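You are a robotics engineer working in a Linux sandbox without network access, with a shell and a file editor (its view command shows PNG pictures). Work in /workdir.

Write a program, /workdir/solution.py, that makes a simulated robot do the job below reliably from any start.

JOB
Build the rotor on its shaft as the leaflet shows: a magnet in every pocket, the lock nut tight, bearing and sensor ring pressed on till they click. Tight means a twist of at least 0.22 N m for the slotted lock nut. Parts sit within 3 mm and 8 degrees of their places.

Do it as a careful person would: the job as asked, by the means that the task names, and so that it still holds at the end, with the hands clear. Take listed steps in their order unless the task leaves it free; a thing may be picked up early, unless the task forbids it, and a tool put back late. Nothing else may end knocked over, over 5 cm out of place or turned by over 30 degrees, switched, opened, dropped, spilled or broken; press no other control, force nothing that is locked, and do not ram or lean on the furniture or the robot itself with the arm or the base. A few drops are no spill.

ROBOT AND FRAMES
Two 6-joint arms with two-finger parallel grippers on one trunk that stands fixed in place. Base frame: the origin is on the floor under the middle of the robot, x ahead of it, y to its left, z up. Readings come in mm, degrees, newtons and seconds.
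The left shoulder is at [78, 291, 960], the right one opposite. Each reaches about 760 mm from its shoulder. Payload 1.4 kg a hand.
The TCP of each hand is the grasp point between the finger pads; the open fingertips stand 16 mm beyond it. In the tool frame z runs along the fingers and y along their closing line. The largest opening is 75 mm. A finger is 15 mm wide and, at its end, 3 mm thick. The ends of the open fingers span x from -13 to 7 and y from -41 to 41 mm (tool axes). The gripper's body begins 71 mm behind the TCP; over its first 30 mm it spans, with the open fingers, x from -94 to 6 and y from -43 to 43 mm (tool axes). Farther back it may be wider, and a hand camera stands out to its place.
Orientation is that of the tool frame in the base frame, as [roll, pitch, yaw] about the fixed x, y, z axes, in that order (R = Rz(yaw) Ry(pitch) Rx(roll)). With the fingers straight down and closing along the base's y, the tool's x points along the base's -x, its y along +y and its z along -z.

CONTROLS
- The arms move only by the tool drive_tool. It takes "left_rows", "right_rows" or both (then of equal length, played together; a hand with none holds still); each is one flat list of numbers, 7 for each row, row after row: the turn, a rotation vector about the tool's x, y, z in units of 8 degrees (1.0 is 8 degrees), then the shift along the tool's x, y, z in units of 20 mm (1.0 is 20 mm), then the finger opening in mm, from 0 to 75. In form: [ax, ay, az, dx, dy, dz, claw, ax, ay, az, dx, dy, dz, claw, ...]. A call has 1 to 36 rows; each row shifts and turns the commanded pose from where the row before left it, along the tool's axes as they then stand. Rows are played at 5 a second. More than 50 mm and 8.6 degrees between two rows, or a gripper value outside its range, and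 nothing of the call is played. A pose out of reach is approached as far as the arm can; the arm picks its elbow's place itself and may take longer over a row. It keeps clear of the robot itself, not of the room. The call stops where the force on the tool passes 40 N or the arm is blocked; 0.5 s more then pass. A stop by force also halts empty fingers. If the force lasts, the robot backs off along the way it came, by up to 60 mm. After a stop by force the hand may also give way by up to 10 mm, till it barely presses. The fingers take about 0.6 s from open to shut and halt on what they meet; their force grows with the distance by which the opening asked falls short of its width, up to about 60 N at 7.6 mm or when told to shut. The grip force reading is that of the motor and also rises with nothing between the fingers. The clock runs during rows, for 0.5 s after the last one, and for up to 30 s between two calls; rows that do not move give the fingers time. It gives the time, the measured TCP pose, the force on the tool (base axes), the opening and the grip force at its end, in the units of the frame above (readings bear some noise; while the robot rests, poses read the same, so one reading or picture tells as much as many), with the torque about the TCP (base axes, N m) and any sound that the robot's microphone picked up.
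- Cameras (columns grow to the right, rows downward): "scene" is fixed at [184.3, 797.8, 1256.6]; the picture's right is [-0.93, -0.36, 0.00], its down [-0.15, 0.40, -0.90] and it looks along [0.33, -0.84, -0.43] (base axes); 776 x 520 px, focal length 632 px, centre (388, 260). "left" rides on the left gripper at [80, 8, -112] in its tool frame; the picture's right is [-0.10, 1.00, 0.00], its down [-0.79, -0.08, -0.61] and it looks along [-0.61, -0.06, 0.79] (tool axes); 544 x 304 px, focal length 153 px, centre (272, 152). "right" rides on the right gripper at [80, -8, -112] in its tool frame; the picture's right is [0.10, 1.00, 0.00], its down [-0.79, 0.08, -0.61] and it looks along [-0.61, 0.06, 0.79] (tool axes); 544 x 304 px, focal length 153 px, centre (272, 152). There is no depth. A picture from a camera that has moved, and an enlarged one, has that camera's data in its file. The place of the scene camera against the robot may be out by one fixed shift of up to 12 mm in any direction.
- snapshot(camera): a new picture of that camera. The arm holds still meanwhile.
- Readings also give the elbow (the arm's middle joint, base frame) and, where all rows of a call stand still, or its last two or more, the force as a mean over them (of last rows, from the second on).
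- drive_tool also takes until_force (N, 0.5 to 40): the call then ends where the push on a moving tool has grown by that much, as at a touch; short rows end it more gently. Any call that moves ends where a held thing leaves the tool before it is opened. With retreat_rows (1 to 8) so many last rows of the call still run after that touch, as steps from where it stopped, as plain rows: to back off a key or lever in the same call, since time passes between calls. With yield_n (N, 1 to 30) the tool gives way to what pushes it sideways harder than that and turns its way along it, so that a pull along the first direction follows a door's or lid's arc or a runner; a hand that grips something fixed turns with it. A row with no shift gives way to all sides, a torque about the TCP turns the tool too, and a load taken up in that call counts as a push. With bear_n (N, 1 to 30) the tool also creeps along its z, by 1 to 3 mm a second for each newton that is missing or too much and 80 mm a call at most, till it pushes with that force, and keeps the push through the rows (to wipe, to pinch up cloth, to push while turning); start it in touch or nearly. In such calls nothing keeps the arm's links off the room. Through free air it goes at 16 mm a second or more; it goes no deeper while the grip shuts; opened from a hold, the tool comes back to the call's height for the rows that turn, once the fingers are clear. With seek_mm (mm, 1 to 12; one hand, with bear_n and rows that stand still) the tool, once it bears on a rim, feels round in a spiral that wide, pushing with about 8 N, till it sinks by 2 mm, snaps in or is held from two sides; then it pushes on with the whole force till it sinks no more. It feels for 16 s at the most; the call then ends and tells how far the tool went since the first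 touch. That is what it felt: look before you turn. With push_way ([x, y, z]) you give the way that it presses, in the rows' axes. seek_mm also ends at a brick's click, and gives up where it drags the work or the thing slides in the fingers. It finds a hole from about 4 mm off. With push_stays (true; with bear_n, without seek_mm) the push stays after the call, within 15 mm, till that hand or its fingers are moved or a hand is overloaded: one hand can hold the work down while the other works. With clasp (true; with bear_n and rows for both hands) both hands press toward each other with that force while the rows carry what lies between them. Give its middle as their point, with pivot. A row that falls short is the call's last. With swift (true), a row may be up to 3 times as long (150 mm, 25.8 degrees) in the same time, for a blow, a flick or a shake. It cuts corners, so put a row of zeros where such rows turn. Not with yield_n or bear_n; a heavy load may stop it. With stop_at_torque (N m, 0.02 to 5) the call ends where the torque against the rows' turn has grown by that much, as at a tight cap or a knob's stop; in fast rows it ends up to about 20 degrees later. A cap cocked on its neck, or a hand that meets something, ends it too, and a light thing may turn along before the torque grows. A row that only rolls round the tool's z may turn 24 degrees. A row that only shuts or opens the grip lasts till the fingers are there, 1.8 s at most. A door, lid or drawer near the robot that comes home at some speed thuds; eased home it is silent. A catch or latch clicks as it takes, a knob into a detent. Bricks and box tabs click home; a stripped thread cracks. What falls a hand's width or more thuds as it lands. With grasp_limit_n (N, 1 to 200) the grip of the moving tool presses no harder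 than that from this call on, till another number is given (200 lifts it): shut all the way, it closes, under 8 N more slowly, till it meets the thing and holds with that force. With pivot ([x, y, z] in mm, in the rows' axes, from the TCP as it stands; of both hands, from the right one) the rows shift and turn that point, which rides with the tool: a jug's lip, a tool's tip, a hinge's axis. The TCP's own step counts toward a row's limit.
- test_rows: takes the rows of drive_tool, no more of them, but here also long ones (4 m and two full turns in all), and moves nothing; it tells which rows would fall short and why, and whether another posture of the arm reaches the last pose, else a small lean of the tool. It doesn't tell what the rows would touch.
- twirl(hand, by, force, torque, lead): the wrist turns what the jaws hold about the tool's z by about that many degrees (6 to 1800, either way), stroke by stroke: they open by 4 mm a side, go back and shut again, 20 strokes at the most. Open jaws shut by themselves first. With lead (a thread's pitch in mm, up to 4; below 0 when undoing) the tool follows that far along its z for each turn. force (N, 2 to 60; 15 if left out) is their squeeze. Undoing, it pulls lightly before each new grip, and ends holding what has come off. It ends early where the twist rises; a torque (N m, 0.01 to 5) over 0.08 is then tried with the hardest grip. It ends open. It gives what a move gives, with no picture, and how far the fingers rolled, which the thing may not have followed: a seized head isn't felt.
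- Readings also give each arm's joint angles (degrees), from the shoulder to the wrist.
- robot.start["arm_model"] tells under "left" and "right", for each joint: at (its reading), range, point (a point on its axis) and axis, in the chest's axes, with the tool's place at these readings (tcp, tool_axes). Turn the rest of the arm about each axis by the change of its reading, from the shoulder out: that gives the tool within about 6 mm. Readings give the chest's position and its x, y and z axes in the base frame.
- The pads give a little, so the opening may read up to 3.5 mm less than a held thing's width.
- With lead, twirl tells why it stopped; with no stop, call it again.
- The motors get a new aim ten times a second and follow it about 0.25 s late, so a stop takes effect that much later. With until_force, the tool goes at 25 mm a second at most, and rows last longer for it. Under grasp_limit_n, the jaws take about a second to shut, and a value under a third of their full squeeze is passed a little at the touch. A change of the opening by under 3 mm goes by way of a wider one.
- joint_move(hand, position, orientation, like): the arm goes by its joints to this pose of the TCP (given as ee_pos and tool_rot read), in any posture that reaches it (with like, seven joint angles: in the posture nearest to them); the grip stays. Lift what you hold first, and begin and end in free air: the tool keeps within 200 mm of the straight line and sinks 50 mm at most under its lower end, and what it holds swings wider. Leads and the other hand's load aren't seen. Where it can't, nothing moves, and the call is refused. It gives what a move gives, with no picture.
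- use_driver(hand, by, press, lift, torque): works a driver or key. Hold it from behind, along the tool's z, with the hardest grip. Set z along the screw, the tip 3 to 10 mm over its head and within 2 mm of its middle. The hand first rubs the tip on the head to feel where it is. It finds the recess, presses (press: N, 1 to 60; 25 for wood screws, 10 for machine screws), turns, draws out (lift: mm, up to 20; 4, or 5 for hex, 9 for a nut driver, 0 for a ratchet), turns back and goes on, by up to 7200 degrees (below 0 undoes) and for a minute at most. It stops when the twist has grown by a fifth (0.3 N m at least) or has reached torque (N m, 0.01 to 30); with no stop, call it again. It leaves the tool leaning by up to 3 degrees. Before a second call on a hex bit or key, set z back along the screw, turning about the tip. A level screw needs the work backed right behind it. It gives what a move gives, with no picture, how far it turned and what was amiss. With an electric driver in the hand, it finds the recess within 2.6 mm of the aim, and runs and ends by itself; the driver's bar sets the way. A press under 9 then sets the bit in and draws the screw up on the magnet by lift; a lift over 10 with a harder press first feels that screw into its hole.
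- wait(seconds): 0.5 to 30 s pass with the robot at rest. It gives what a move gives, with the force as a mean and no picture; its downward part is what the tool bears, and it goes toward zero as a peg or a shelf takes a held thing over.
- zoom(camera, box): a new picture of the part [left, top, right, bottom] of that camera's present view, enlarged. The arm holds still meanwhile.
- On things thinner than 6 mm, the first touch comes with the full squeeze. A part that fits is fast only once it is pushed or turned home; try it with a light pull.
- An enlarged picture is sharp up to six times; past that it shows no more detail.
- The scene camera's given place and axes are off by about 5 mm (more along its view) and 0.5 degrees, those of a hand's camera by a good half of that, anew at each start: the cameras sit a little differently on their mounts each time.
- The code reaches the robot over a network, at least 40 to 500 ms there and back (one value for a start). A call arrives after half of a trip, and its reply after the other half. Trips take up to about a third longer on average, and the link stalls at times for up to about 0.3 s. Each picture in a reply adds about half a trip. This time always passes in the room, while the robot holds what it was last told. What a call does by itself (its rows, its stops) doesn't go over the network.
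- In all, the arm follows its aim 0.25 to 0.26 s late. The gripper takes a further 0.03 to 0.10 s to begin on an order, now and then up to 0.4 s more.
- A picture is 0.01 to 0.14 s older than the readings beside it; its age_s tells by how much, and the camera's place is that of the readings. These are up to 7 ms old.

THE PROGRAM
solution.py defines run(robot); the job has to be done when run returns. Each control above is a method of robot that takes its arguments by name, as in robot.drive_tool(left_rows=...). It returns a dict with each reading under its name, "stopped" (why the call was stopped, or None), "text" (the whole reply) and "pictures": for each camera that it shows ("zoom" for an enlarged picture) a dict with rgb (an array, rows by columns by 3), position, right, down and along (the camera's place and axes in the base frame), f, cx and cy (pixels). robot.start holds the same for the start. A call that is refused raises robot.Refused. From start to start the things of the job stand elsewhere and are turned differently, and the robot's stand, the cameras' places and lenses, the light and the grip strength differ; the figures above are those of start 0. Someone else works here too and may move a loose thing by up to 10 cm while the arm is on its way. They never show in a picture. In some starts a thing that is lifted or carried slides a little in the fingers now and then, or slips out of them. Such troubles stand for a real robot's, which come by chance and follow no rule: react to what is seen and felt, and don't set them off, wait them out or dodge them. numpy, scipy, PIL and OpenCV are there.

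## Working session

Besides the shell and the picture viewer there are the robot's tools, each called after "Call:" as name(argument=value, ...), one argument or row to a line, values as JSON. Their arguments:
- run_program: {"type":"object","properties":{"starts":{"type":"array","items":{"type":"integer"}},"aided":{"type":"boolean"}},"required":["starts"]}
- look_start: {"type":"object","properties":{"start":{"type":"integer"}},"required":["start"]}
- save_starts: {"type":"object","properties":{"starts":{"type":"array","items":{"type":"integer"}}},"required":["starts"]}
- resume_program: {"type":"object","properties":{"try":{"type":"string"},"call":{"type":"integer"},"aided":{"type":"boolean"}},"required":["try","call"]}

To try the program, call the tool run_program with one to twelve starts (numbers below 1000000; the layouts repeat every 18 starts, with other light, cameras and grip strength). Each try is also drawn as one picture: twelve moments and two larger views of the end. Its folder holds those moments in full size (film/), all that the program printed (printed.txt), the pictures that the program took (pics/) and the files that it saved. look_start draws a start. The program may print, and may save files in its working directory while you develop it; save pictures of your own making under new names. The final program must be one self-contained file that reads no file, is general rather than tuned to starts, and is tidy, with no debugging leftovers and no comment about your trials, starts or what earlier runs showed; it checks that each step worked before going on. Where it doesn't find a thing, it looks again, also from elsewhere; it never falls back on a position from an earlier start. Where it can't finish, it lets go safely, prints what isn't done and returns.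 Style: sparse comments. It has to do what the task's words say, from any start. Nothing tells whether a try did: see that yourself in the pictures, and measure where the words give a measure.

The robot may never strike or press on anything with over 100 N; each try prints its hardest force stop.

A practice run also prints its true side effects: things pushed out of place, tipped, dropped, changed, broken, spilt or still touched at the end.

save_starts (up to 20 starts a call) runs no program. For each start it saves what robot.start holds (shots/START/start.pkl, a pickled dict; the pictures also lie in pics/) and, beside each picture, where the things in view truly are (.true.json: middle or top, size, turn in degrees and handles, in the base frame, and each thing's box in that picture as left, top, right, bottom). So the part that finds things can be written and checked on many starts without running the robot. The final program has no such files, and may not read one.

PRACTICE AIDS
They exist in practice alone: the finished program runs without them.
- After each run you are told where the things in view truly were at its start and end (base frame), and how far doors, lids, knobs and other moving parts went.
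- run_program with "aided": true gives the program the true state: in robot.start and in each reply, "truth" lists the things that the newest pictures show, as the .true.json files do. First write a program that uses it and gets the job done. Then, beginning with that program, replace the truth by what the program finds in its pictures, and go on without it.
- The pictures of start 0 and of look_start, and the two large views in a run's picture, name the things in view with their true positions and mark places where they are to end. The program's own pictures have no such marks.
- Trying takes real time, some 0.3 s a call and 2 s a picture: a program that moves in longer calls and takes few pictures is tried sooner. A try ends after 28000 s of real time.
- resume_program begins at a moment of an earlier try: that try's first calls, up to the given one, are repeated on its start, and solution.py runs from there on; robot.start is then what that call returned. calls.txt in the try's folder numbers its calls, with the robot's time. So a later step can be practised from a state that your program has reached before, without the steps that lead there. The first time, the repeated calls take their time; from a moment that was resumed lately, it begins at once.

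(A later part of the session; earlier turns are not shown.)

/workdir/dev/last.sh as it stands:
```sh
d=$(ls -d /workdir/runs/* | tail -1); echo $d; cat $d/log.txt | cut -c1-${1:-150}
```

```bash
cd /workdir; sh dev/last.sh | grep -v ' mv \| trim\|hover' | cut -c1-120
```

```text
/workdir/runs/033_start0
[420] PLAN nut 26.455095915121458 right 55 30.0 376.4805182047279 50.0 [330.   0.]
[423]   fit nut 0.84 171 [ 1.96  2.35 -5.32  0.18  0.67 16.04]
[425]   fit nut 0.71 154 [ 1.5   0.14  0.63  0.21  0.56 -0.94]
[430] width 27.5
[432]   fit nut 0.71 132 [ 1.34 -0.25  2.18  1.15  1.23  2.12]
[434]   fit nut 0.69 133 [ 0.19  0.24 -0.01  0.02  0.01  1.69]
[440] PLAN nut 0.013495003069339173 left 25 30.0 309.3960370097648 -29.428028509451337 False
[443]   fit nut 0.29 171 [-8.39  1.86  4.01  0.61 -0.44  0.71]
[445]   fit nut 0.79 170 [ 1.91 -3.08  4.26 -1.18 10.66  6.01]
[445]   fit bearing 0.33 168 [ 5.31 -7.51 -6.02  0.1   0.36  0.  ]
[445] PLAN nut 0.01798872703848541 left 25 30.0 316.0318441420928 -29.428028509451337 False
[447]   fit nut 0.27 170 [ 2.35 -1.73  2.56 -1.46  2.02  0.64]
[449]   fit nut 0.78 171 [ 0.6  -1.39  4.28 -1.13 10.44  5.72]
[449]   fit bearing 0.32 168 [ 6.5  -6.67 -6.11 -0.17  0.41  0.  ]
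[449] PLAN nut 0.016961414183574962 left 25 30.0 315.7405531438498 -29.428028509451337 False
[451]   fit nut 0.26 170 [  2.34  -0.12   3.53   0.55   0.05 -14.07]
[453]   fit nut 0.78 171 [ 0.9  -1.28  4.15 -1.18 10.34  5.85]
[453]   fit bearing 0.33 168 [ 6.34 -6.51 -6.07  0.04  0.31  0.  ]
[453] PLAN nut 0.017209823629742042 left 25 30.0 315.8670152548912 -29.428028509451337 False
[455]   fit nut 0.27 170 [ 2.3  -2.13  2.38 -1.21  1.42  1.55]
[457]   fit nut 0.78 171 [ 1.09 -1.74  4.83 -1.3  10.31  5.92]
[457]   fit bearing 0.32 168 [ 6.31 -6.68 -6.05 -0.09  0.43  0.  ]
[457] PLAN nut 0.01749842875473792 left 25 30.0 315.93825675726305 -29.428028509451337 False
[459]   fit nut 0.28 171 [ 1.02 -0.53  2.99 -1.91  1.46  0.71]
[461]   fit nut 0.78 171 [ 0.41 -1.38  4.03 -1.27 10.46  5.53]
[461]   fit bearing 0.33 168 [ 6.28 -6.53 -6.15 -0.01  0.41  0.  ]
[461] PLAN nut 0.016459958600951327 left 25 30.0 315.54877576074125 -29.428028509451337 False
[463]   fit nut 0.27 170 [ 2.41 -1.45  2.79 -1.48  1.81  0.08]
[465]   fit nut 0.79 171 [ 1.   -1.21  4.8  -1.25 10.36  5.94]
[465]   fit bearing 0.32 168 [ 6.29 -6.69 -6.05 -0.07  0.38  0.  ]
[465] PLAN nut 0.017445636961113824 left 25 30.0 315.9606964667677 -29.428028509451337 False
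[467]   fit nut 0.26 171 [  1.59  -0.48   3.68   1.     0.01 -12.33]
[469]   fit nut 0.78 171 [ 0.49 -1.43  4.51 -1.25 10.56  5.75]
[469]   fit bearing 0.34 168 [ 6.46 -6.69 -6.12 -0.01  0.25  0.  ]
[469] TROUBLE a nut could not be picked up
[469] PLAN nut 0.017082123529500365 left 25 30.0 315.76725936999134 -29.428028509451337 False
[471]   fit nut 0.28 170 [ 1.96 -0.4   3.84 -1.43  1.83  0.04]
[473]   fit nut 0.78 171 [ 1.16 -1.19  4.74 -1.37 10.29  5.64]
[473]   fit bearing 0.33 168 [ 6.37 -6.57 -6.03 -0.06  0.41  0.  ]
[473] PLAN nut 0.016485690887137815 left 25 30.0 315.65432952660075 -29.428028509451337 False
[475]   fit nut 0.26 170 [  1.72  -0.36   3.54   0.48   0.07 -13.64]
[477]   fit nut 0.79 171 [ 0.72 -1.27  4.3  -1.33 10.46  6.09]
[477]   fit bearing 0.32 168 [ 6.34 -6.62 -6.04 -0.08  0.43  0.  ]
[477] PLAN nut 0.0180163563531482 left 25 30.0 316.1088857958454 -29.428028509451337 False
[479]   fit nut 0.27 170 [  2.33  -0.49   4.23   0.63   0.1  -13.93]
[481]   fit nut 0.78 171 [ 0.64 -1.76  5.09 -1.35 10.4   5.65]
[481]   fit bearing 0.34 168 [ 6.54 -6.78 -6.12 -0.02  0.32  0.  ]
[481] PLAN nut 0.01682050991438029 left 25 30.0 315.6630151489312 -29.428028509451337 False
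[483]   fit nut 0.27 170 [  1.99   0.28   3.31   0.85   0.12 -13.3 ]
[485]   fit nut 0.79 171 [ 0.47 -1.3   3.98 -1.34 10.58  5.64]
[485]   fit bearing 0.34 168 [ 6.46 -6.6  -6.   -0.03  0.35 -0.  ]
[485] PLAN nut 0.016741950061657695 left 25 30.0 315.6611469398106 -29.428028509451337 False
[487]   fit nut 0.27 170 [  1.96  -0.45   4.65   0.29  -0.15 -13.82]
[489]   fit nut 0.78 171 [ 0.42 -1.53  5.02 -1.33 10.47  5.92]
[489]   fit bearing 0.33 168 [ 6.17 -6.53 -6.14 -0.05  0.42 -0.  ]
[489] PLAN nut 0.01765877405276639 left 25 30.0 315.93990236229695 -29.428028509451337 False
[491]   fit nut 0.25 170 [  2.43  -0.37   3.14   0.1   -0.01 -29.28]
[493]   fit nut 0.79 171 [ 0.78 -1.4   4.14 -1.25 10.49  5.57]
[493]   fit bearing 0.33 168 [ 6.5  -6.68 -6.   -0.1   0.37  0.  ]
[493] PLAN nut 0.016450042205412754 left 25 30.0 315.58233038418007 -29.428028509451337 False
[495]   fit nut 0.28 170 [ 2.02 -1.17  3.47 -1.5   2.02  0.13]
[497]   fit nut 0.78 171 [ 1.03 -1.25  5.1  -1.35 10.3   5.98]
[497]   fit bearing 0.33 168 [ 6.36 -6.62 -6.16 -0.08  0.42  0.  ]
[497] PLAN nut 0.017569821972522073 left 25 30.0 316.0004855320661 -29.428028509451337 False
[499]   fit nut 0.24 170 [ 1.11  0.36  3.84  1.18  0.12 -8.11]
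[501]   fit nut 0.79 171 [ 0.42 -1.37  4.18 -1.26 10.43  5.45]
[501]   fit bearing 0.33 168 [ 6.51 -6.65 -6.12 -0.03  0.34  0.  ]
[501] TROUBLE a nut could not be picked up
[501] PLAN nut 0.01622756503466389 left 25 30.0 315.4680900524243 -29.428028509451337 False
[503]   fit nut 0.26 171 [ 3.08 -2.3   2.03 -1.18  0.99  0.88]
[505]   fit nut 0.78 171 [ 0.99 -1.59  4.88 -1.37 10.32  5.81]
[505]   fit bearing 0.33 168 [ 6.3  -6.6  -6.03 -0.02  0.44  0.  ]
[505] PLAN nut 0.017142628736595625 left 25 30.0 315.8245021174105 -29.428028509451337 False
[507]   fit nut 0.25 170 [  1.67   0.13   3.23   0.15  -0.06 -27.16]
[509]   fit nut 0.79 171 [ 0.42 -0.99  4.06 -1.19 10.43  5.38]
[509]   fit bearing 0.32 168 [ 6.51 -6.64 -6.12 -0.09  0.38  0.  ]
[509] PLAN nut 0.015933145826605506 left 25 30.0 315.3953909892463 -29.428028509451337 False
[511]   fit nut 0.27 170 [  2.53  -1.02   4.28   0.22  -0.01 -13.88]
[513]   fit nut 0.77 171 [ 1.11 -1.8   4.91 -1.34 10.32  5.71]
[513]   fit bearing 0.33 168 [ 6.33 -6.64 -6.08 -0.03  0.42  0.  ]
[513] PLAN nut 0.016856970818495645 left 25 30.0 315.7208679645819 -29.428028509451337 False
[515]   fit nut 0.27 171 [ 0.56 -0.38  2.94 -1.65  2.24  1.11]
[517]   fit nut 0.79 170 [ 2.33 -1.31  3.96 -1.18 10.41  5.47]
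[517]   fit bearing 0.33 168 [ 6.58 -6.75 -6.2  -0.13  0.36  0.  ]
[517] PLAN nut 0.01629702783069751 left 25 30.0 315.4894878791833 -29.428028509451337 False
[519]   fit nut 0.26 171 [ 3.24 -1.96  2.72 -1.12  1.22  0.98]
[521]   fit nut 0.77 171 [ 1.08 -1.65  4.99 -1.47 10.41  5.93]
[521]   fit bearing 0.32 168 [ 6.31 -6.54 -6.1   0.03  0.37 -0.  ]
[521] PLAN nut 0.0175069528059296 left 25 30.0 315.94808411460457 -29.428028509451337 False
[523]   fit nut 0.26 171 [  1.4    0.63   2.97   0.86   0.01 -13.94]
[525]   fit nut 0.78 171 [ 0.09 -1.02  3.9  -1.22 10.51  5.75]
[525]   fit bearing 0.33 168 [ 6.32 -6.62 -5.94 -0.    0.42  0.  ]
[525] PLAN nut 0.017098156345663088 left 25 30.0 315.76761838767214 -29.428028509451337 False
[527]   fit nut 0.26 170 [  3.08  -0.28   4.42   0.45   0.17 -14.18]
[529]   fit nut 0.78 171 [ 1.2  -1.06  4.76 -1.22 10.3   5.68]
[529]   fit bearing 0.32 168 [ 6.45 -6.7  -6.04 -0.08  0.32  0.  ]
[529] PLAN nut 0.01656464981265274 left 25 30.0 315.6983266401361 -29.428028509451337 False
[531]   fit nut 0.26 170 [  1.31  -0.75   3.23   0.43   0.25 -13.66]
[533]   fit nut 0.79 171 [ 2.31 -1.52  4.12 -1.26 10.44  5.81]
[533]   fit bearing 0.33 168 [ 6.27 -6.61 -6.   -0.04  0.48 -0.  ]
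[533] TROUBLE a nut could not be picked up
[533] PLAN nut 0.017329502173535013 left 25 30.0 315.8214441091132 -29.428028509451337 False
[535]   fit nut 0.26 170 [  2.61  -0.17   4.3    0.74   0.1  -13.5 ]
[537]   fit nut 0.79 170 [ 1.02 -1.46  4.89 -1.39 10.43  5.53]
[537]   fit bearing 0.33 168 [ 6.5  -6.59 -6.14 -0.07  0.35  0.  ]
[537] PLAN nut 0.016289514305613893 left 25 30.0 315.54446489260175 -29.428028509451337 False
[539]   fit nut 0.26 171 [ 0.91  0.41  3.79 -1.05  0.69  1.17]
[541]   fit nut 0.78 171 [ 0.32 -2.95  3.83 -1.25 10.47  5.83]
[541]   fit bearing 0.33 168 [ 6.34 -6.6  -6.08 -0.05  0.39  0.  ]
[541] PLAN nut 0.01724107279109418 left 25 30.0 315.8459747078263 -29.428028509451337 False
[543]   fit nut 0.28 170 [ 1.43 -1.32  2.82 -1.96  1.88 -0.17]
[545]   fit nut 0.79 171 [ 0.32 -1.43  4.01 -1.25 10.52  5.56]
[545]   fit bearing 0.33 168 [ 6.5  -6.71 -6.11 -0.04  0.31  0.  ]
[545] PLAN nut 0.01658479430423765 left 25 30.0 315.57811377384337 -29.428028509451337 False
[547]   fit nut 0.26 170 [  3.08  -1.03   3.18   0.38   0.04 -15.43]
[549]   fit nut 0.79 171 [ 0.83 -1.29  4.84 -1.4  10.48  5.81]
[549]   fit bearing 0.32 168 [ 6.52 -6.96 -6.23 -0.2   0.34  0.  ]
[549] PLAN nut 0.017112322040157644 left 25 30.0 315.82546993786013 -29.428028509451337 False
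[551]   fit nut 0.27 170 [  1.78   0.     3.39   0.54   0.1  -13.71]
[553]   fit nut 0.78 171 [ 0.39 -0.82  4.31 -1.23 10.51  5.75]
[553]   fit bearing 0.33 168 [ 6.47 -6.74 -6.08 -0.06  0.35  0.  ]
[553] PLAN nut 0.016933361392391755 left 25 30.0 315.7617892285584 -29.428028509451337 False
[555]   fit nut 0.27 170 [  2.87  -1.48   4.45   0.61   0.09 -13.36]
[557]   fit nut 0.79 171 [ 1.22 -1.88  5.13 -1.38 10.35  5.97]
[557]   fit bearing 0.33 168 [ 6.53 -6.85 -6.22 -0.08  0.38  0.  ]
[557] PLAN nut 0.017636482202878088 left 25 30.0 315.9834073788383 -29.428028509451337 False
[559]   fit nut 0.26 170 [  1.32   0.76   3.54   0.5   -0.17 -14.03]
[561]   fit nut 0.79 170 [ 0.36 -0.91  4.14 -1.22 10.49  5.63]
[561]   fit bearing 0.33 168 [ 6.48 -6.55 -6.31 -0.09  0.36  0.  ]
[561] PLAN nut 0.016642046063231854 left 25 30.0 315.6509162956339 -29.428028509451337 False
[563]   fit nut 0.27 170 [ 2.41 -2.44  2.3  -1.44  1.38  0.34]
[565]   fit nut 0.77 171 [ 0.56 -1.53  4.88 -1.38 10.47  5.88]
[565]   fit bearing 0.33 168 [ 6.28 -6.53 -6.12 -0.    0.39  0.  ]
[565] TROUBLE a nut could not be picked up
[565] PLAN nut 0.01747387224748287 left 25 30.0 315.89457006443746 -29.428028509451337 False
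[567]   fit nut 0.29 170 [ 1.91 -0.94  1.88 -1.36  2.24  2.4 ]
[569]   fit nut 0.79 171 [ 2.55 -3.1   3.98 -1.23 10.49  5.62]
[569]   fit bearing 0.32 168 [ 6.55 -6.77 -5.99 -0.01  0.33  0.  ]
[569] PLAN nut 0.016602245343166844 left 25 30.0 315.6398171031957 -29.428028509451337 False
[571]   fit nut 0.27 171 [ 1.87 -1.2   4.26 -1.86  2.08  0.51]
[573]   fit nut 0.79 171 [ 1.02 -1.33  4.93 -1.3  10.33  5.91]
[573]   fit bearing 0.32 168 [ 6.3  -6.67 -5.98 -0.04  0.44  0.  ]
[573] PLAN nut 0.01735995086564831 left 25 30.0 315.9236947892507 -29.428028509451337 False
[575]   fit nut 0.26 171 [  1.67  -0.89   3.08   0.76  -0.01 -12.74]
[577]   fit nut 0.79 171 [ 0.49 -1.78  4.02 -1.38 10.52  5.55]
[577]   fit bearing 0.33 168 [ 6.37 -6.63 -5.98 -0.03  0.38  0.  ]
[577] PLAN nut 0.016595528814504032 left 25 30.0 315.5677044771587 -29.428028509451337 False
[579]   fit nut 0.25 170 [  4.1   -2.52   1.79   0.24   0.94 -31.76]
[581]   fit nut 0.78 171 [-0.24 -1.54  5.13 -1.43 10.31  6.06]
[581]   fit bearing 0.32 168 [ 6.31 -6.6  -6.   -0.01  0.37  0.  ]
[581] PLAN nut 0.017642182405182456 left 25 30.0 316.07464440203097 -29.428028509451337 False
[583]   fit nut 0.27 170 [  0.93   0.07   3.52   0.43   0.04 -14.4 ]
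[585]   fit nut 0.79 171 [ 0.55 -1.34  4.12 -1.17 10.48  5.67]
[585]   fit bearing 0.34 168 [ 6.6  -6.86 -6.35 -0.14  0.34  0.  ]
[585] PLAN nut 0.01679274468629613 left 25 30.0 315.6830784169847 -29.428028509451337 False
[587]   fit nut 0.28 171 [ 1.55 -1.33  3.05 -1.52  2.09  0.39]
[589]   fit nut 0.78 171 [ 0.52 -1.42  4.78 -1.29 10.52  6.06]
[589]   fit bearing 0.32 168 [ 6.34 -6.62 -5.99 -0.02  0.36  0.  ]
[589] PLAN nut 0.018036528192515142 left 25 30.0 316.08103282749966 -29.428028509451337 False
[591]   fit nut 0.26 170 [  2.08   0.26   3.23   0.59   0.32 -14.56]
[593]   fit nut 0.79 170 [ 0.35 -2.73  4.12 -1.18 10.45  5.47]
[593]   fit bearing 0.33 168 [ 6.51 -6.58 -6.04 -0.03  0.36  0.  ]
[593] PLAN nut 0.01613232677243312 left 25 30.0 315.48623496764196 -29.428028509451337 False
[595]   fit nut 0.26 170 [  3.27  -1.5    4.11   0.11  -0.01 -14.13]
[597]   fit nut 0.79 171 [ 1.41 -1.46  5.04 -1.37 10.28  5.98]
[597]   fit bearing 0.33 168 [ 6.46 -6.82 -6.2  -0.08  0.36  0.  ]
[597] TROUBLE a nut could not be picked up
[597] PLAN nut 0.01749322639140088 left 25 30.0 315.9961900292139 -29.428028509451337 False
[599]   fit nut 0.26 170 [  1.61  -0.3    3.69   0.66   0.11 -14.11]
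[601]   fit nut 0.78 171 [ 1.04 -1.6   4.23 -1.35 10.44  5.48]
[601]   fit bearing 0.32 168 [ 6.4  -6.61 -6.09 -0.03  0.43 -0.  ]
[601] PLAN nut 0.016186451324498623 left 25 30.0 315.4974379150911 -29.428028509451337 False
[603]   fit nut 0.26 170 [  1.59   0.41   3.96   0.62   0.04 -13.48]
[605]   fit nut 0.78 171 [ 0.83 -1.21  4.36 -1.34 10.36  5.96]
[605]   fit bearing 0.32 168 [ 6.36 -6.72 -6.16 -0.03  0.37  0.  ]
[605] PLAN nut 0.01755430618371285 left 25 30.0 315.97778716926314 -29.428028509451337 False
[607]   fit nut 0.26 170 [  1.73  -0.27   3.59   0.84   0.02 -13.78]
[609]   fit nut 0.78 171 [ 0.61 -1.43  4.14 -1.3  10.49  5.68]
[609]   fit bearing 0.33 168 [ 6.42 -6.6  -6.11 -0.04  0.36  0.  ]
[609] PLAN nut 0.016839169771986885 left 25 30.0 315.6969124123405 -29.428028509451337 False
[611]   fit nut 0.27 171 [  2.05  -0.07   4.29   0.64   0.11 -13.74]
[613]   fit nut 0.79 171 [ 0.67 -1.56  4.86 -1.41 10.46  5.77]
[613]   fit bearing 0.32 168 [ 6.33 -6.64 -5.99 -0.    0.4   0.  ]
[613] PLAN nut 0.017124185090612257 left 25 30.0 315.7881037307391 -29.428028509451337 False
[615]   fit nut 0.30 170 [ 1.23 -0.51  3.72 -1.99  2.25  0.05]
[617]   fit nut 0.78 171 [ 0.84 -1.46  4.11 -1.14 10.36  5.59]
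[617]   fit bearing 0.33 168 [ 6.29 -6.58 -6.05 -0.07  0.47  0.  ]
[617] PLAN nut 0.016517784696615696 left 25 30.0 315.6068032283518 -29.428028509451337 False
[619]   fit nut 0.26 171 [  2.09  -0.35   3.79   0.76   0.1  -13.08]
[621]   fit nut 0.78 171 [ 0.71 -1.36  4.84 -1.34 10.48  5.57]
[621]   fit bearing 0.32 168 [ 6.48 -6.79 -6.08 -0.11  0.38  0.  ]
[621] PLAN nut 0.016479671386498206 left 25 30.0 315.58929936340206 -29.428028509451337 False
[623]   fit nut 0.27 170 [ 1.41 -0.87  3.2  -1.84  2.13 -1.27]
[625]   fit nut 0.79 171 [ 0.83 -1.31  4.11 -1.29 10.43  5.62]
[625]   fit bearing 0.33 168 [ 6.44 -6.73 -6.06 -0.1   0.42  0.  ]
[625] PLAN nut 0.01654944738654302 left 25 30.0 315.63193602147913 -29.428028509451337 False
[627]   fit nut 0.30 170 [ 1.57 -1.3   3.27 -1.54  2.31 -0.3 ]
[629]   fit nut 0.79 171 [ 0.97 -1.48  4.57 -1.33 10.45  5.72]
[629]   fit bearing 0.32 168 [ 6.32 -6.59 -6.1  -0.05  0.43  0.  ]
[629] Traceback (most recent call last):
  File "/workdir/dev/wrap.py", line 62, in main
    try: body(S.robot)
         ~~~~^^^^^^^^^
  File "solution.py", line 9, in body
    way=b.attempt(b.fetch,nut,ways);arm=way.arm;checkpoint(b)
  File "/workdir/rotor.py", line 1733, in attempt
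    return step(*args)
  File "/workdir/rotor.py", line 1371, in fetch
    raise Trouble(f"a {part.kind} could not be picked up")
rotor.Trouble: a nut could not be picked up
```

```bash
cd /workdir; ls; wc -l src/*.py
```

```text
__pycache__
dev
pics
rotor.py
runs
shots
solution.py
src
start0
v
  158 src/a_geom.py
  249 src/b_shapes.py
  157 src/c_vision.py
   87 src/d_survey.py
  216 src/e_arm.py
  330 src/f_job.py
  256 src/g_pick.py
   95 src/h_build.py
  135 src/i_magnets.py
   38 src/j_nut.py
   19 src/k_run.py
 1740 total
```

```bash
cd /workdir; cat src/a_geom.py src/b_shapes.py
```

```text
"""Builds the rotor on its shaft: disc, stack, magnets, stack, magnets, disc, nut, bearing, ring.

Lengths are in mm, angles in degrees. Parts are located by fitting their edges in the pictures.
"""
import collections
import itertools
import math

import cv2
import numpy as np
from numpy.linalg import inv, norm
from scipy.optimize import least_squares, linear_sum_assignment
from scipy.spatial import ConvexHull, cKDTree
from scipy.spatial.transform import Rotation

TABLE = 740.0
UP = np.array([0.0, 0.0, 1.0])


def note(*a):
    pass


class Trouble(Exception):
    """A step did not work out."""


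class Dropped(Trouble):
    """A part left the fingers."""


# ---------------------------------------------------------------- geometry

def rot_x(a):
    c, s = math.cos(math.radians(a)), math.sin(math.radians(a))
    return np.array([[1, 0, 0], [0, c, -s], [0, s, c]])


def rot_y(a):
    c, s = math.cos(math.radians(a)), math.sin(math.radians(a))
    return np.array([[c, 0, s], [0, 1, 0], [-s, 0, c]])


def rot_z(a):
    c, s = math.cos(math.radians(a)), math.sin(math.radians(a))
    return np.array([[c, -s, 0], [s, c, 0], [0, 0, 1]])


def rot(v):
    return cv2.Rodrigues(np.radians(np.asarray(v, float)))[0]


def rotvec(R):
    return Rotation.from_matrix(R).as_rotvec(degrees=True)


def frame(p=(0, 0, 0), R=None):
    M = np.eye(4)
    M[:3, 3] = p
    if R is not None:
        M[:3, :3] = R
    return M


def upright(x, y, z, yaw=0.0):
    return frame((x, y, z), rot_z(yaw))


def twist(x):
    return frame(x[:3], rot(x[3:6]))


def untwist(M):
    return np.r_[M[:3, 3], rotvec(M[:3, :3])]


def apply(M, P):
    return np.asarray(P, float) @ M[:3, :3].T + M[:3, 3]


def raised(M, dz):
    return frame((0, 0, dz)) @ M


def yaw_of(M):
    return math.degrees(math.atan2(M[1, 0] - M[0, 1], M[0, 0] + M[1, 1]))


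def tilt_of(M):
    return math.degrees(math.acos(min(1.0, M[2, 2])))


def wrap(a, period=360.0):
    return (a + period / 2) % period - period / 2


def between(A, B, t):
    return A @ twist(untwist(inv(A) @ B) * t)


# ---------------------------------------------------------------- kinematics

DOWN = np.diag([-1.0, 1.0, -1.0])
SHOULDER = {"left": np.array([60.0, 300.0, 960.0]), "right": np.array([60.0, -300.0, 960.0])}
WRIST_TO_TCP = np.array([44.0, 0.0, 166.3])
UPPER_ARM, FOREARM, WRIST_LINK = 264.0, np.array([245.0, 0.0, 60.0]), 74.0
Q_MIN = np.array([-100.0, -88.0, 26.0, -88.0, -88.0, -118.0])
Q_MAX = np.array([100.0, 118.0, 170.0, 88.0, 88.0, 118.0])


def leaning(yaw, lean):
    """Tool axes with a level closing line and the fingers pointing down and towards yaw."""
    return rot_z(yaw) @ DOWN @ rot_y(-lean)


def links(side, q):
    """Shoulder, elbow, first and second wrist joint, and the tool's pose."""
    swing, pitch = rot_z(q[0]), rot_y(q[1] + q[2] + q[3] - 180)
    shoulder = SHOULDER[side] + swing[:, 0] * 20
    elbow = shoulder + swing @ rot_y(q[1])[:, 2] * UPPER_ARM
    knuckle = elbow + swing @ rot_y(q[1] + q[2] - 90) @ FOREARM
    wrist = knuckle - swing @ pitch[:, 2] * WRIST_LINK
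    R = swing @ pitch @ rot_x(q[4]) @ rot_z(q[5]) @ DOWN
    return shoulder, elbow, knuckle, wrist, frame(wrist + R @ WRIST_TO_TCP, R)


def forward(side, q):
    return links(side, q)[4]


def inverse(side, M):
    w = M[:3, 3] - M[:3, :3] @ WRIST_TO_TCP - SHOULDER[side]
    swing = math.degrees(math.atan2(w[1], w[0]))
    R = rot_z(-swing) @ M[:3, :3] @ DOWN
    pitch = math.atan2(R[0, 2], R[2, 2])
    x = math.hypot(w[0], w[1]) - 20 + WRIST_LINK * math.sin(pitch)
    z = w[2] + WRIST_LINK * math.cos(pitch)
    fore = math.hypot(FOREARM[0], FOREARM[2])
    c = (x * x + z * z - UPPER_ARM ** 2 - fore ** 2) / (2 * UPPER_ARM * fore)
    if abs(c) > 1:
        return None
    bend = math.acos(c)
    q2 = math.atan2(x, z) - math.atan2(fore * math.sin(bend), UPPER_ARM + fore * c)
    q3 = bend + math.atan2(FOREARM[2], FOREARM[0])
    q5 = -math.asin(max(-1.0, min(1.0, R[1, 2])))
    q6 = math.atan2(R[1, 0], R[1, 1])
    return np.degrees([math.radians(swing), q2, q3, pitch + math.pi - q2 - q3, q5, q6])


def margin(q):
    return -99.0 if q is None else float(min((q - Q_MIN).min(), (Q_MAX - q).min()))


def bearing_from(side, p):
    d = np.asarray(p)[:2] - SHOULDER[side][:2]
    return math.degrees(math.atan2(d[1], d[0]))


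# ---------------------------------------------------------------- shapes
# An edge sample is a point, its direction and its shade: +1 if the side on the left
# (seen from the eye) is the darker one, -1 if it is the lighter one, 0 if that is open.

def circle(r, z, shade=0, centre=(0, 0), step=3.0, gaps=()):
    n = max(10, int(2 * math.pi * r / step))
    a = (np.arange(n) + 0.5) * 360 / n
    for middle, half in gaps:
        a = a[abs(wrap(a - middle)) > half]
    c, s, one = np.cos(np.radians(a)), np.sin(np.radians(a)), np.ones(len(a))
    return np.c_[centre[0] + r * c, centre[1] + r * s, z * one, -s, c, 0 * one, shade * one]


def line(a, b, shade=0, step=2.5, trim=0.8):
    a, b = np.array(a, float), np.array(b, float)
    length = norm(b - a)
    n = max(2, int(length / step))
    t = np.linspace(trim, length - trim, n)[:, None]
    d = (b - a) / length
    return np.c_[a + t * d, np.tile(d, (n, 1)), np.full(n, shade)]


def outline(points, z, shade=0, step=2.5, trim=0.8, closed=True):
    ends = list(points[1:]) + list(points[:1] if closed else [])
    return np.vstack([line((*a, z), (*b, z), shade, step, trim) for a, b in zip(points, ends)])


def rectangle(x0, x1, y0, y1):
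    return [(x0, y0), (x1, y0), (x1, y1), (x0, y1)]


def moved(M, edges):
    return np.c_[apply(M, edges[:, :3]), edges[:, 3:6] @ M[:3, :3].T, edges[:, 6]]


class Cylinder:
    def __init__(self, r, z0, z1, centre=(0, 0)):
        self.r, self.z0, self.z1, self.centre = r, z0, z1, np.array(centre, float)

    def sides(self, eye, step=2.5):
        d = eye[:2] - self.centre
        if norm(d) <= self.r + 1:
            return np.zeros((0, 7))
        a, b = math.atan2(d[1], d[0]), math.acos(self.r / norm(d))
        spots = [self.centre + self.r * np.array([math.cos(a + s * b), math.sin(a + s * b)]) for s in (1, -1)]
        return np.vstack([line((*p, self.z0), (*p, self.z1), step=step) for p in spots])

    def hides(self, eye, P, grow):
        d, o = P - eye, eye[:2] - self.centre
        a, b = (d[:, :2] ** 2).sum(1) + 1e-9, d[:, :2] @ o
        disc = b * b - a * (o @ o - (self.r + grow) ** 2)
        root = np.sqrt(np.maximum(disc, 0))
        dz = np.where(abs(d[:, 2]) < 1e-9, 1e-9, d[:, 2])
        t0, t1 = (self.z0 - grow - eye[2]) / dz, (self.z1 + grow - eye[2]) / dz
        enter = np.maximum((-b - root) / a, np.minimum(t0, t1))
        leave = np.minimum((-b + root) / a, np.maximum(t0, t1))
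        return (disc > 0) & (np.maximum(enter, 0) < np.minimum(leave, 1))

    def points(self):
        levels = np.linspace(self.z0, self.z1, max(2, int((self.z1 - self.z0) / 4) + 1))
        step = min(4.0, self.r / 4 + 0.6)
        rings = [circle(self.r, z, centre=self.centre, step=step) for z in levels]
        rings += [circle(r, self.z1, centre=self.centre, step=5) for r in np.arange(self.r - 5, 1, -6)]
        return np.vstack(rings)[:, :3]


class Hull:
    def __init__(self, corners):
        self.corners = np.array(corners, float)
        self.planes = np.unique(ConvexHull(self.corners).equations.round(5), axis=0)

    def distance(self, P):
        return (P @ self.planes[:, :3].T + self.planes[:, 3]).max(1)

    def hides(self, eye, P, grow):
        start = self.planes[:, :3] @ eye + self.planes[:, 3] - grow
        rate = (P - eye) @ self.planes[:, :3].T
        rate[abs(rate) < 1e-9] = 1e-9
        t = -start / rate
        return np.where(rate < 0, t, 0).max(1).clip(0) < np.where(rate > 0, t, 1).min(1).clip(max=1)


class Box(Hull):
    def __init__(self, xs, ys, zs):
        super().__init__(list(itertools.product(xs, ys, zs)))
        self.spans = xs, ys, zs

    def points(self):
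        step = max(2.5, norm(np.ptp(self.corners, axis=0)) / 30)
        axes = [np.linspace(a, b, max(2, int((b - a) / step) + 1)) for a, b in self.spans]
        P = np.array(list(itertools.product(*axes)))
        return P[self.distance(P) > -1e-3]


class Shape:
    def __init__(self, edges, solids, round_solids=(), symmetry=0):
        self.fixed, self.solids, self.round_solids = np.vstack(edges), list(solids), list(round_solids)
        self.symmetry = symmetry
        self._cloud = None

    def edges(self, eye):
        E = np.vstack([self.fixed] + [c.sides(eye) for c in self.round_solids])
        return E[~self.hides(eye, E[:, :3], -0.12)]

    def hides(self, eye, P, grow):
        hidden = np.zeros(len(P), bool)
        for solid in self.solids:
            hidden |= solid.hides(eye, P, grow)
        return hidden

    def cloud(self):
        if self._cloud is None:
            self._cloud = np.vstack([s.points() for s in self.solids])
        return self._cloud


def round_part(radius, height, edges, symmetry, gaps=(), step=3.0):
    body = Cylinder(radius, 0, height)
    rims = [circle(radius, z, gaps=gaps, step=step) for z in (0, height)]
    shape = Shape(rims + edges, [body], [body], symmetry)
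    shape.radius, shape.height = radius, height
    return shape


def keyed_bore(z):
    slot = [(8.8, -2.37), (11.75, -2.37), (11.75, 2.37), (8.8, 2.37)]
    return [circle(9.1, z, 1, step=2, gaps=[(0, 19)]), outline(slot, z, 1, 0.7, 0.5, closed=False)]


def pocket_rims(z):
    rim = outline(rectangle(18.76, 24.21, -8.72, 8.72), z, 1, 1.8)
    return [moved(upright(0, 0, 0, a), rim) for a in POCKET_ANGLES]


def nut_slots():
    slot = outline([(14.8, 2), (12.6, 2), (12.6, -2), (14.8, -2)], 11, 0, 0.8, 0.5, closed=False)
    flanks = [line((14.85, y, 0), (14.85, y, 11), step=2) for y in (-2, 2)]
    return [moved(upright(0, 0, 0, a), np.vstack([slot] + flanks)) for a in range(0, 360, 90)]


def make_magnet():
    x, y, z = MAGNET_SIZE / [2, 2, 1]
    corners = rectangle(-x, x, -y, y)
    edges = [outline(corners, h, 0, 0.9, 1.0) for h in (0, z)] + [line((*c, 0), (*c, z), 0, 1.0, 1.0) for c in corners]
    shape = Shape(edges, [Box((-x, x), (-y, y), (0, z))], symmetry=180)
    shape.height = z
    return shape


def make_tray(slots):
    rim = outline(rectangle(-42, 42, -70.05, 70.05), TRAY_HEIGHT, -1, 3.0, 6.0)
    edges = [moved(M, outline(rectangle(-3.05, 3.05, -9.1, 9.1), TRAY_HEIGHT - M[2, 3], 1, 2.0)) for M in slots]
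    shape = Shape([rim] + edges, [Box((-42, 42), (-70, 70), (0, TRAY_HEIGHT))], symmetry=180)
    shape.radius, shape.height = 60.0, TRAY_HEIGHT
    return shape


def make_fixture():
    """The bolted base with the shaft; its x points along the key."""
    base, boss, collar = Cylinder(56, 0, 14), Cylinder(21.7, 14, 38), Cylinder(14, 46, 50)
    shaft = [Cylinder(8.7, 38, 116), Cylinder(7.5, 116, 131), Cylinder(5.8, 131, 142), Cylinder(4.35, 142, 154)]
    bolts = [Cylinder(3.9, 14, 17.7, rot_z(a)[:2, 0] * 44) for a in range(45, 360, 90)]
    edges = [circle(56, 14, step=4), circle(56, 0, step=6), circle(21.7, 14), circle(14, 46), circle(4.35, 154, step=1.5)]
    edges += [circle(b.r, z, centre=b.centre, step=1.5) for b in bolts for z in (b.z0, b.z1)]
    key = Box((8, 11.3), (-2, 2), (50, 113))
    shape = Shape(edges, [base, boss, collar, key] + shaft + bolts, [base, boss] + shaft, 90)
    shape.radius, shape.height = 56.0, 14.0
    return shape


POCKET_ANGLES = range(30, 360, 60)
POCKET_RADIUS = 21.48
MAGNET_SIZE = np.array([4.6, 16.6, 24.0])
TRAY_HEIGHT = 11.8
TRAY_SLOTS = [frame((x, y, 4)) for x in (-24, 24) for y in (-48, 0, 48)]
SHAFT_TOP = 154.0
FIXTURE = make_fixture()
SHAPES = {
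    "disc": round_part(29, 8, keyed_bore(8), 360),
    "stack": round_part(29, 26, keyed_bore(26) + pocket_rims(26), 360),
    "nut": round_part(15, 11, [circle(8.2, 11, 1, step=1.5)] + nut_slots(), 90,
                      [(a, 10) for a in range(0, 360, 90)], 1.5),
    "bearing": round_part(16, 10, [circle(12.8, 10, 1, step=2), circle(8.7, 10, -1, step=2),
                                   circle(6, 10, 1, step=2)], 0, step=2),
    "ring": round_part(17, 10, [circle(4.5, 10, 1, step=0.8)], 0, step=1.5),
    "magnet": make_magnet(),
    "tray": make_tray([]),
}
SLOTTED_TRAY = make_tray(TRAY_SLOTS)

FINGER_EDGE, FINGER_TIP = 6.5, 16.0
FINGER_PROFILE = [(16.0, 2.82), (-11.26, 7.62), (-35.0, 17.45), (-58.0, 26.0)]


def finger_hulls(sign):
    def section(z, thick):
        back = -5.85 - 0.88 * (FINGER_TIP - z)
        return [(x, sign * d, z) for x, d in ((FINGER_EDGE, 0), (FINGER_EDGE, thick), (back, 0), (back, 3.0 + thick / 4))]
    return [Hull(section(*a) + section(*b)) for a, b in zip(FINGER_PROFILE, FINGER_PROFILE[1:])]


FINGERS = {sign: finger_hulls(sign) for sign in (-1, 1)}
CAMERA_BLOCK = apply(frame((80, 0, -111.3), rot_y(-37.5)), Box((-11, 11), (-21, 21), (-24, 0)).corners)
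HAND_BODY = [Box((-94, 10), (-48, 48), (-101, -58)), Box((-76, -12), (-34, 34), (-200, -101)),
             Box((-12, 80), (-14, 14), (-128, -114)), Hull(CAMERA_BLOCK)]
MOUNT = {"left": frame((80, 8, -111.3), rot((-28.47, -31.37, 91.78))),
         "right": frame((80, -8, -111.3), rot((-30.56, -27.75, 81.12)))}


STAND_FRONT, STAND_TOP = 162.0, 842.0


def room_to_stand(M):
    """Room between the hand's camera and the robot's own stand and arm bases."""
    P = apply(M, CAMERA_BLOCK)
    d = P[:, [0, 2]] - [STAND_FRONT, STAND_TOP]
    to_base = min(norm(P.mean(0)[:2] - s[:2]) for s in SHOULDER.values()) - 140
    return min((norm(d.clip(0), axis=1) + d.max(1).clip(max=0)).min() - 8, to_base)


class HandShape:
    def __init__(self, width, boxes=2):
        self.width, self.boxes = width, boxes
        self.pieces = [(h, np.array([0, s * width / 2, 0])) for s in (-1, 1) for h in FINGERS[s]]
        self.body = [(h, np.zeros(3)) for h in HAND_BODY]

    def edges(self, eye):
        lines = []
        for s in (-1, 1):
            ridge = [(FINGER_EDGE, s * (self.width / 2 + d), z) for z, d in FINGER_PROFILE[:3]]
            inner = s * (self.width / 2 + 0.07)
            lines += [line(a, b, step=1.5) for a, b in zip(ridge, ridge[1:])]
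            lines.append(line((FINGER_EDGE, inner, FINGER_TIP), ridge[0], step=0.4, trim=0.6))
            if self.width > 50:
                heel = (-5.85, inner, FINGER_TIP)
                lines.append(line((FINGER_EDGE, inner, FINGER_TIP), heel, step=1.2, trim=2.5))
                lines.append(line(heel, (-32.25, s * (self.width / 2 + 1), -14), step=2, trim=3))
        return np.vstack(lines)

    def hides(self, eye, P, grow):
        hidden = np.zeros(len(P), bool)
        for hull, shift in self.pieces + self.body[:self.boxes]:
            hidden |= hull.hides(eye - shift, P - shift, grow)
        return hidden

    def corners(self):
        return np.vstack([h.corners + shift for h, shift in self.pieces + self.body])
```

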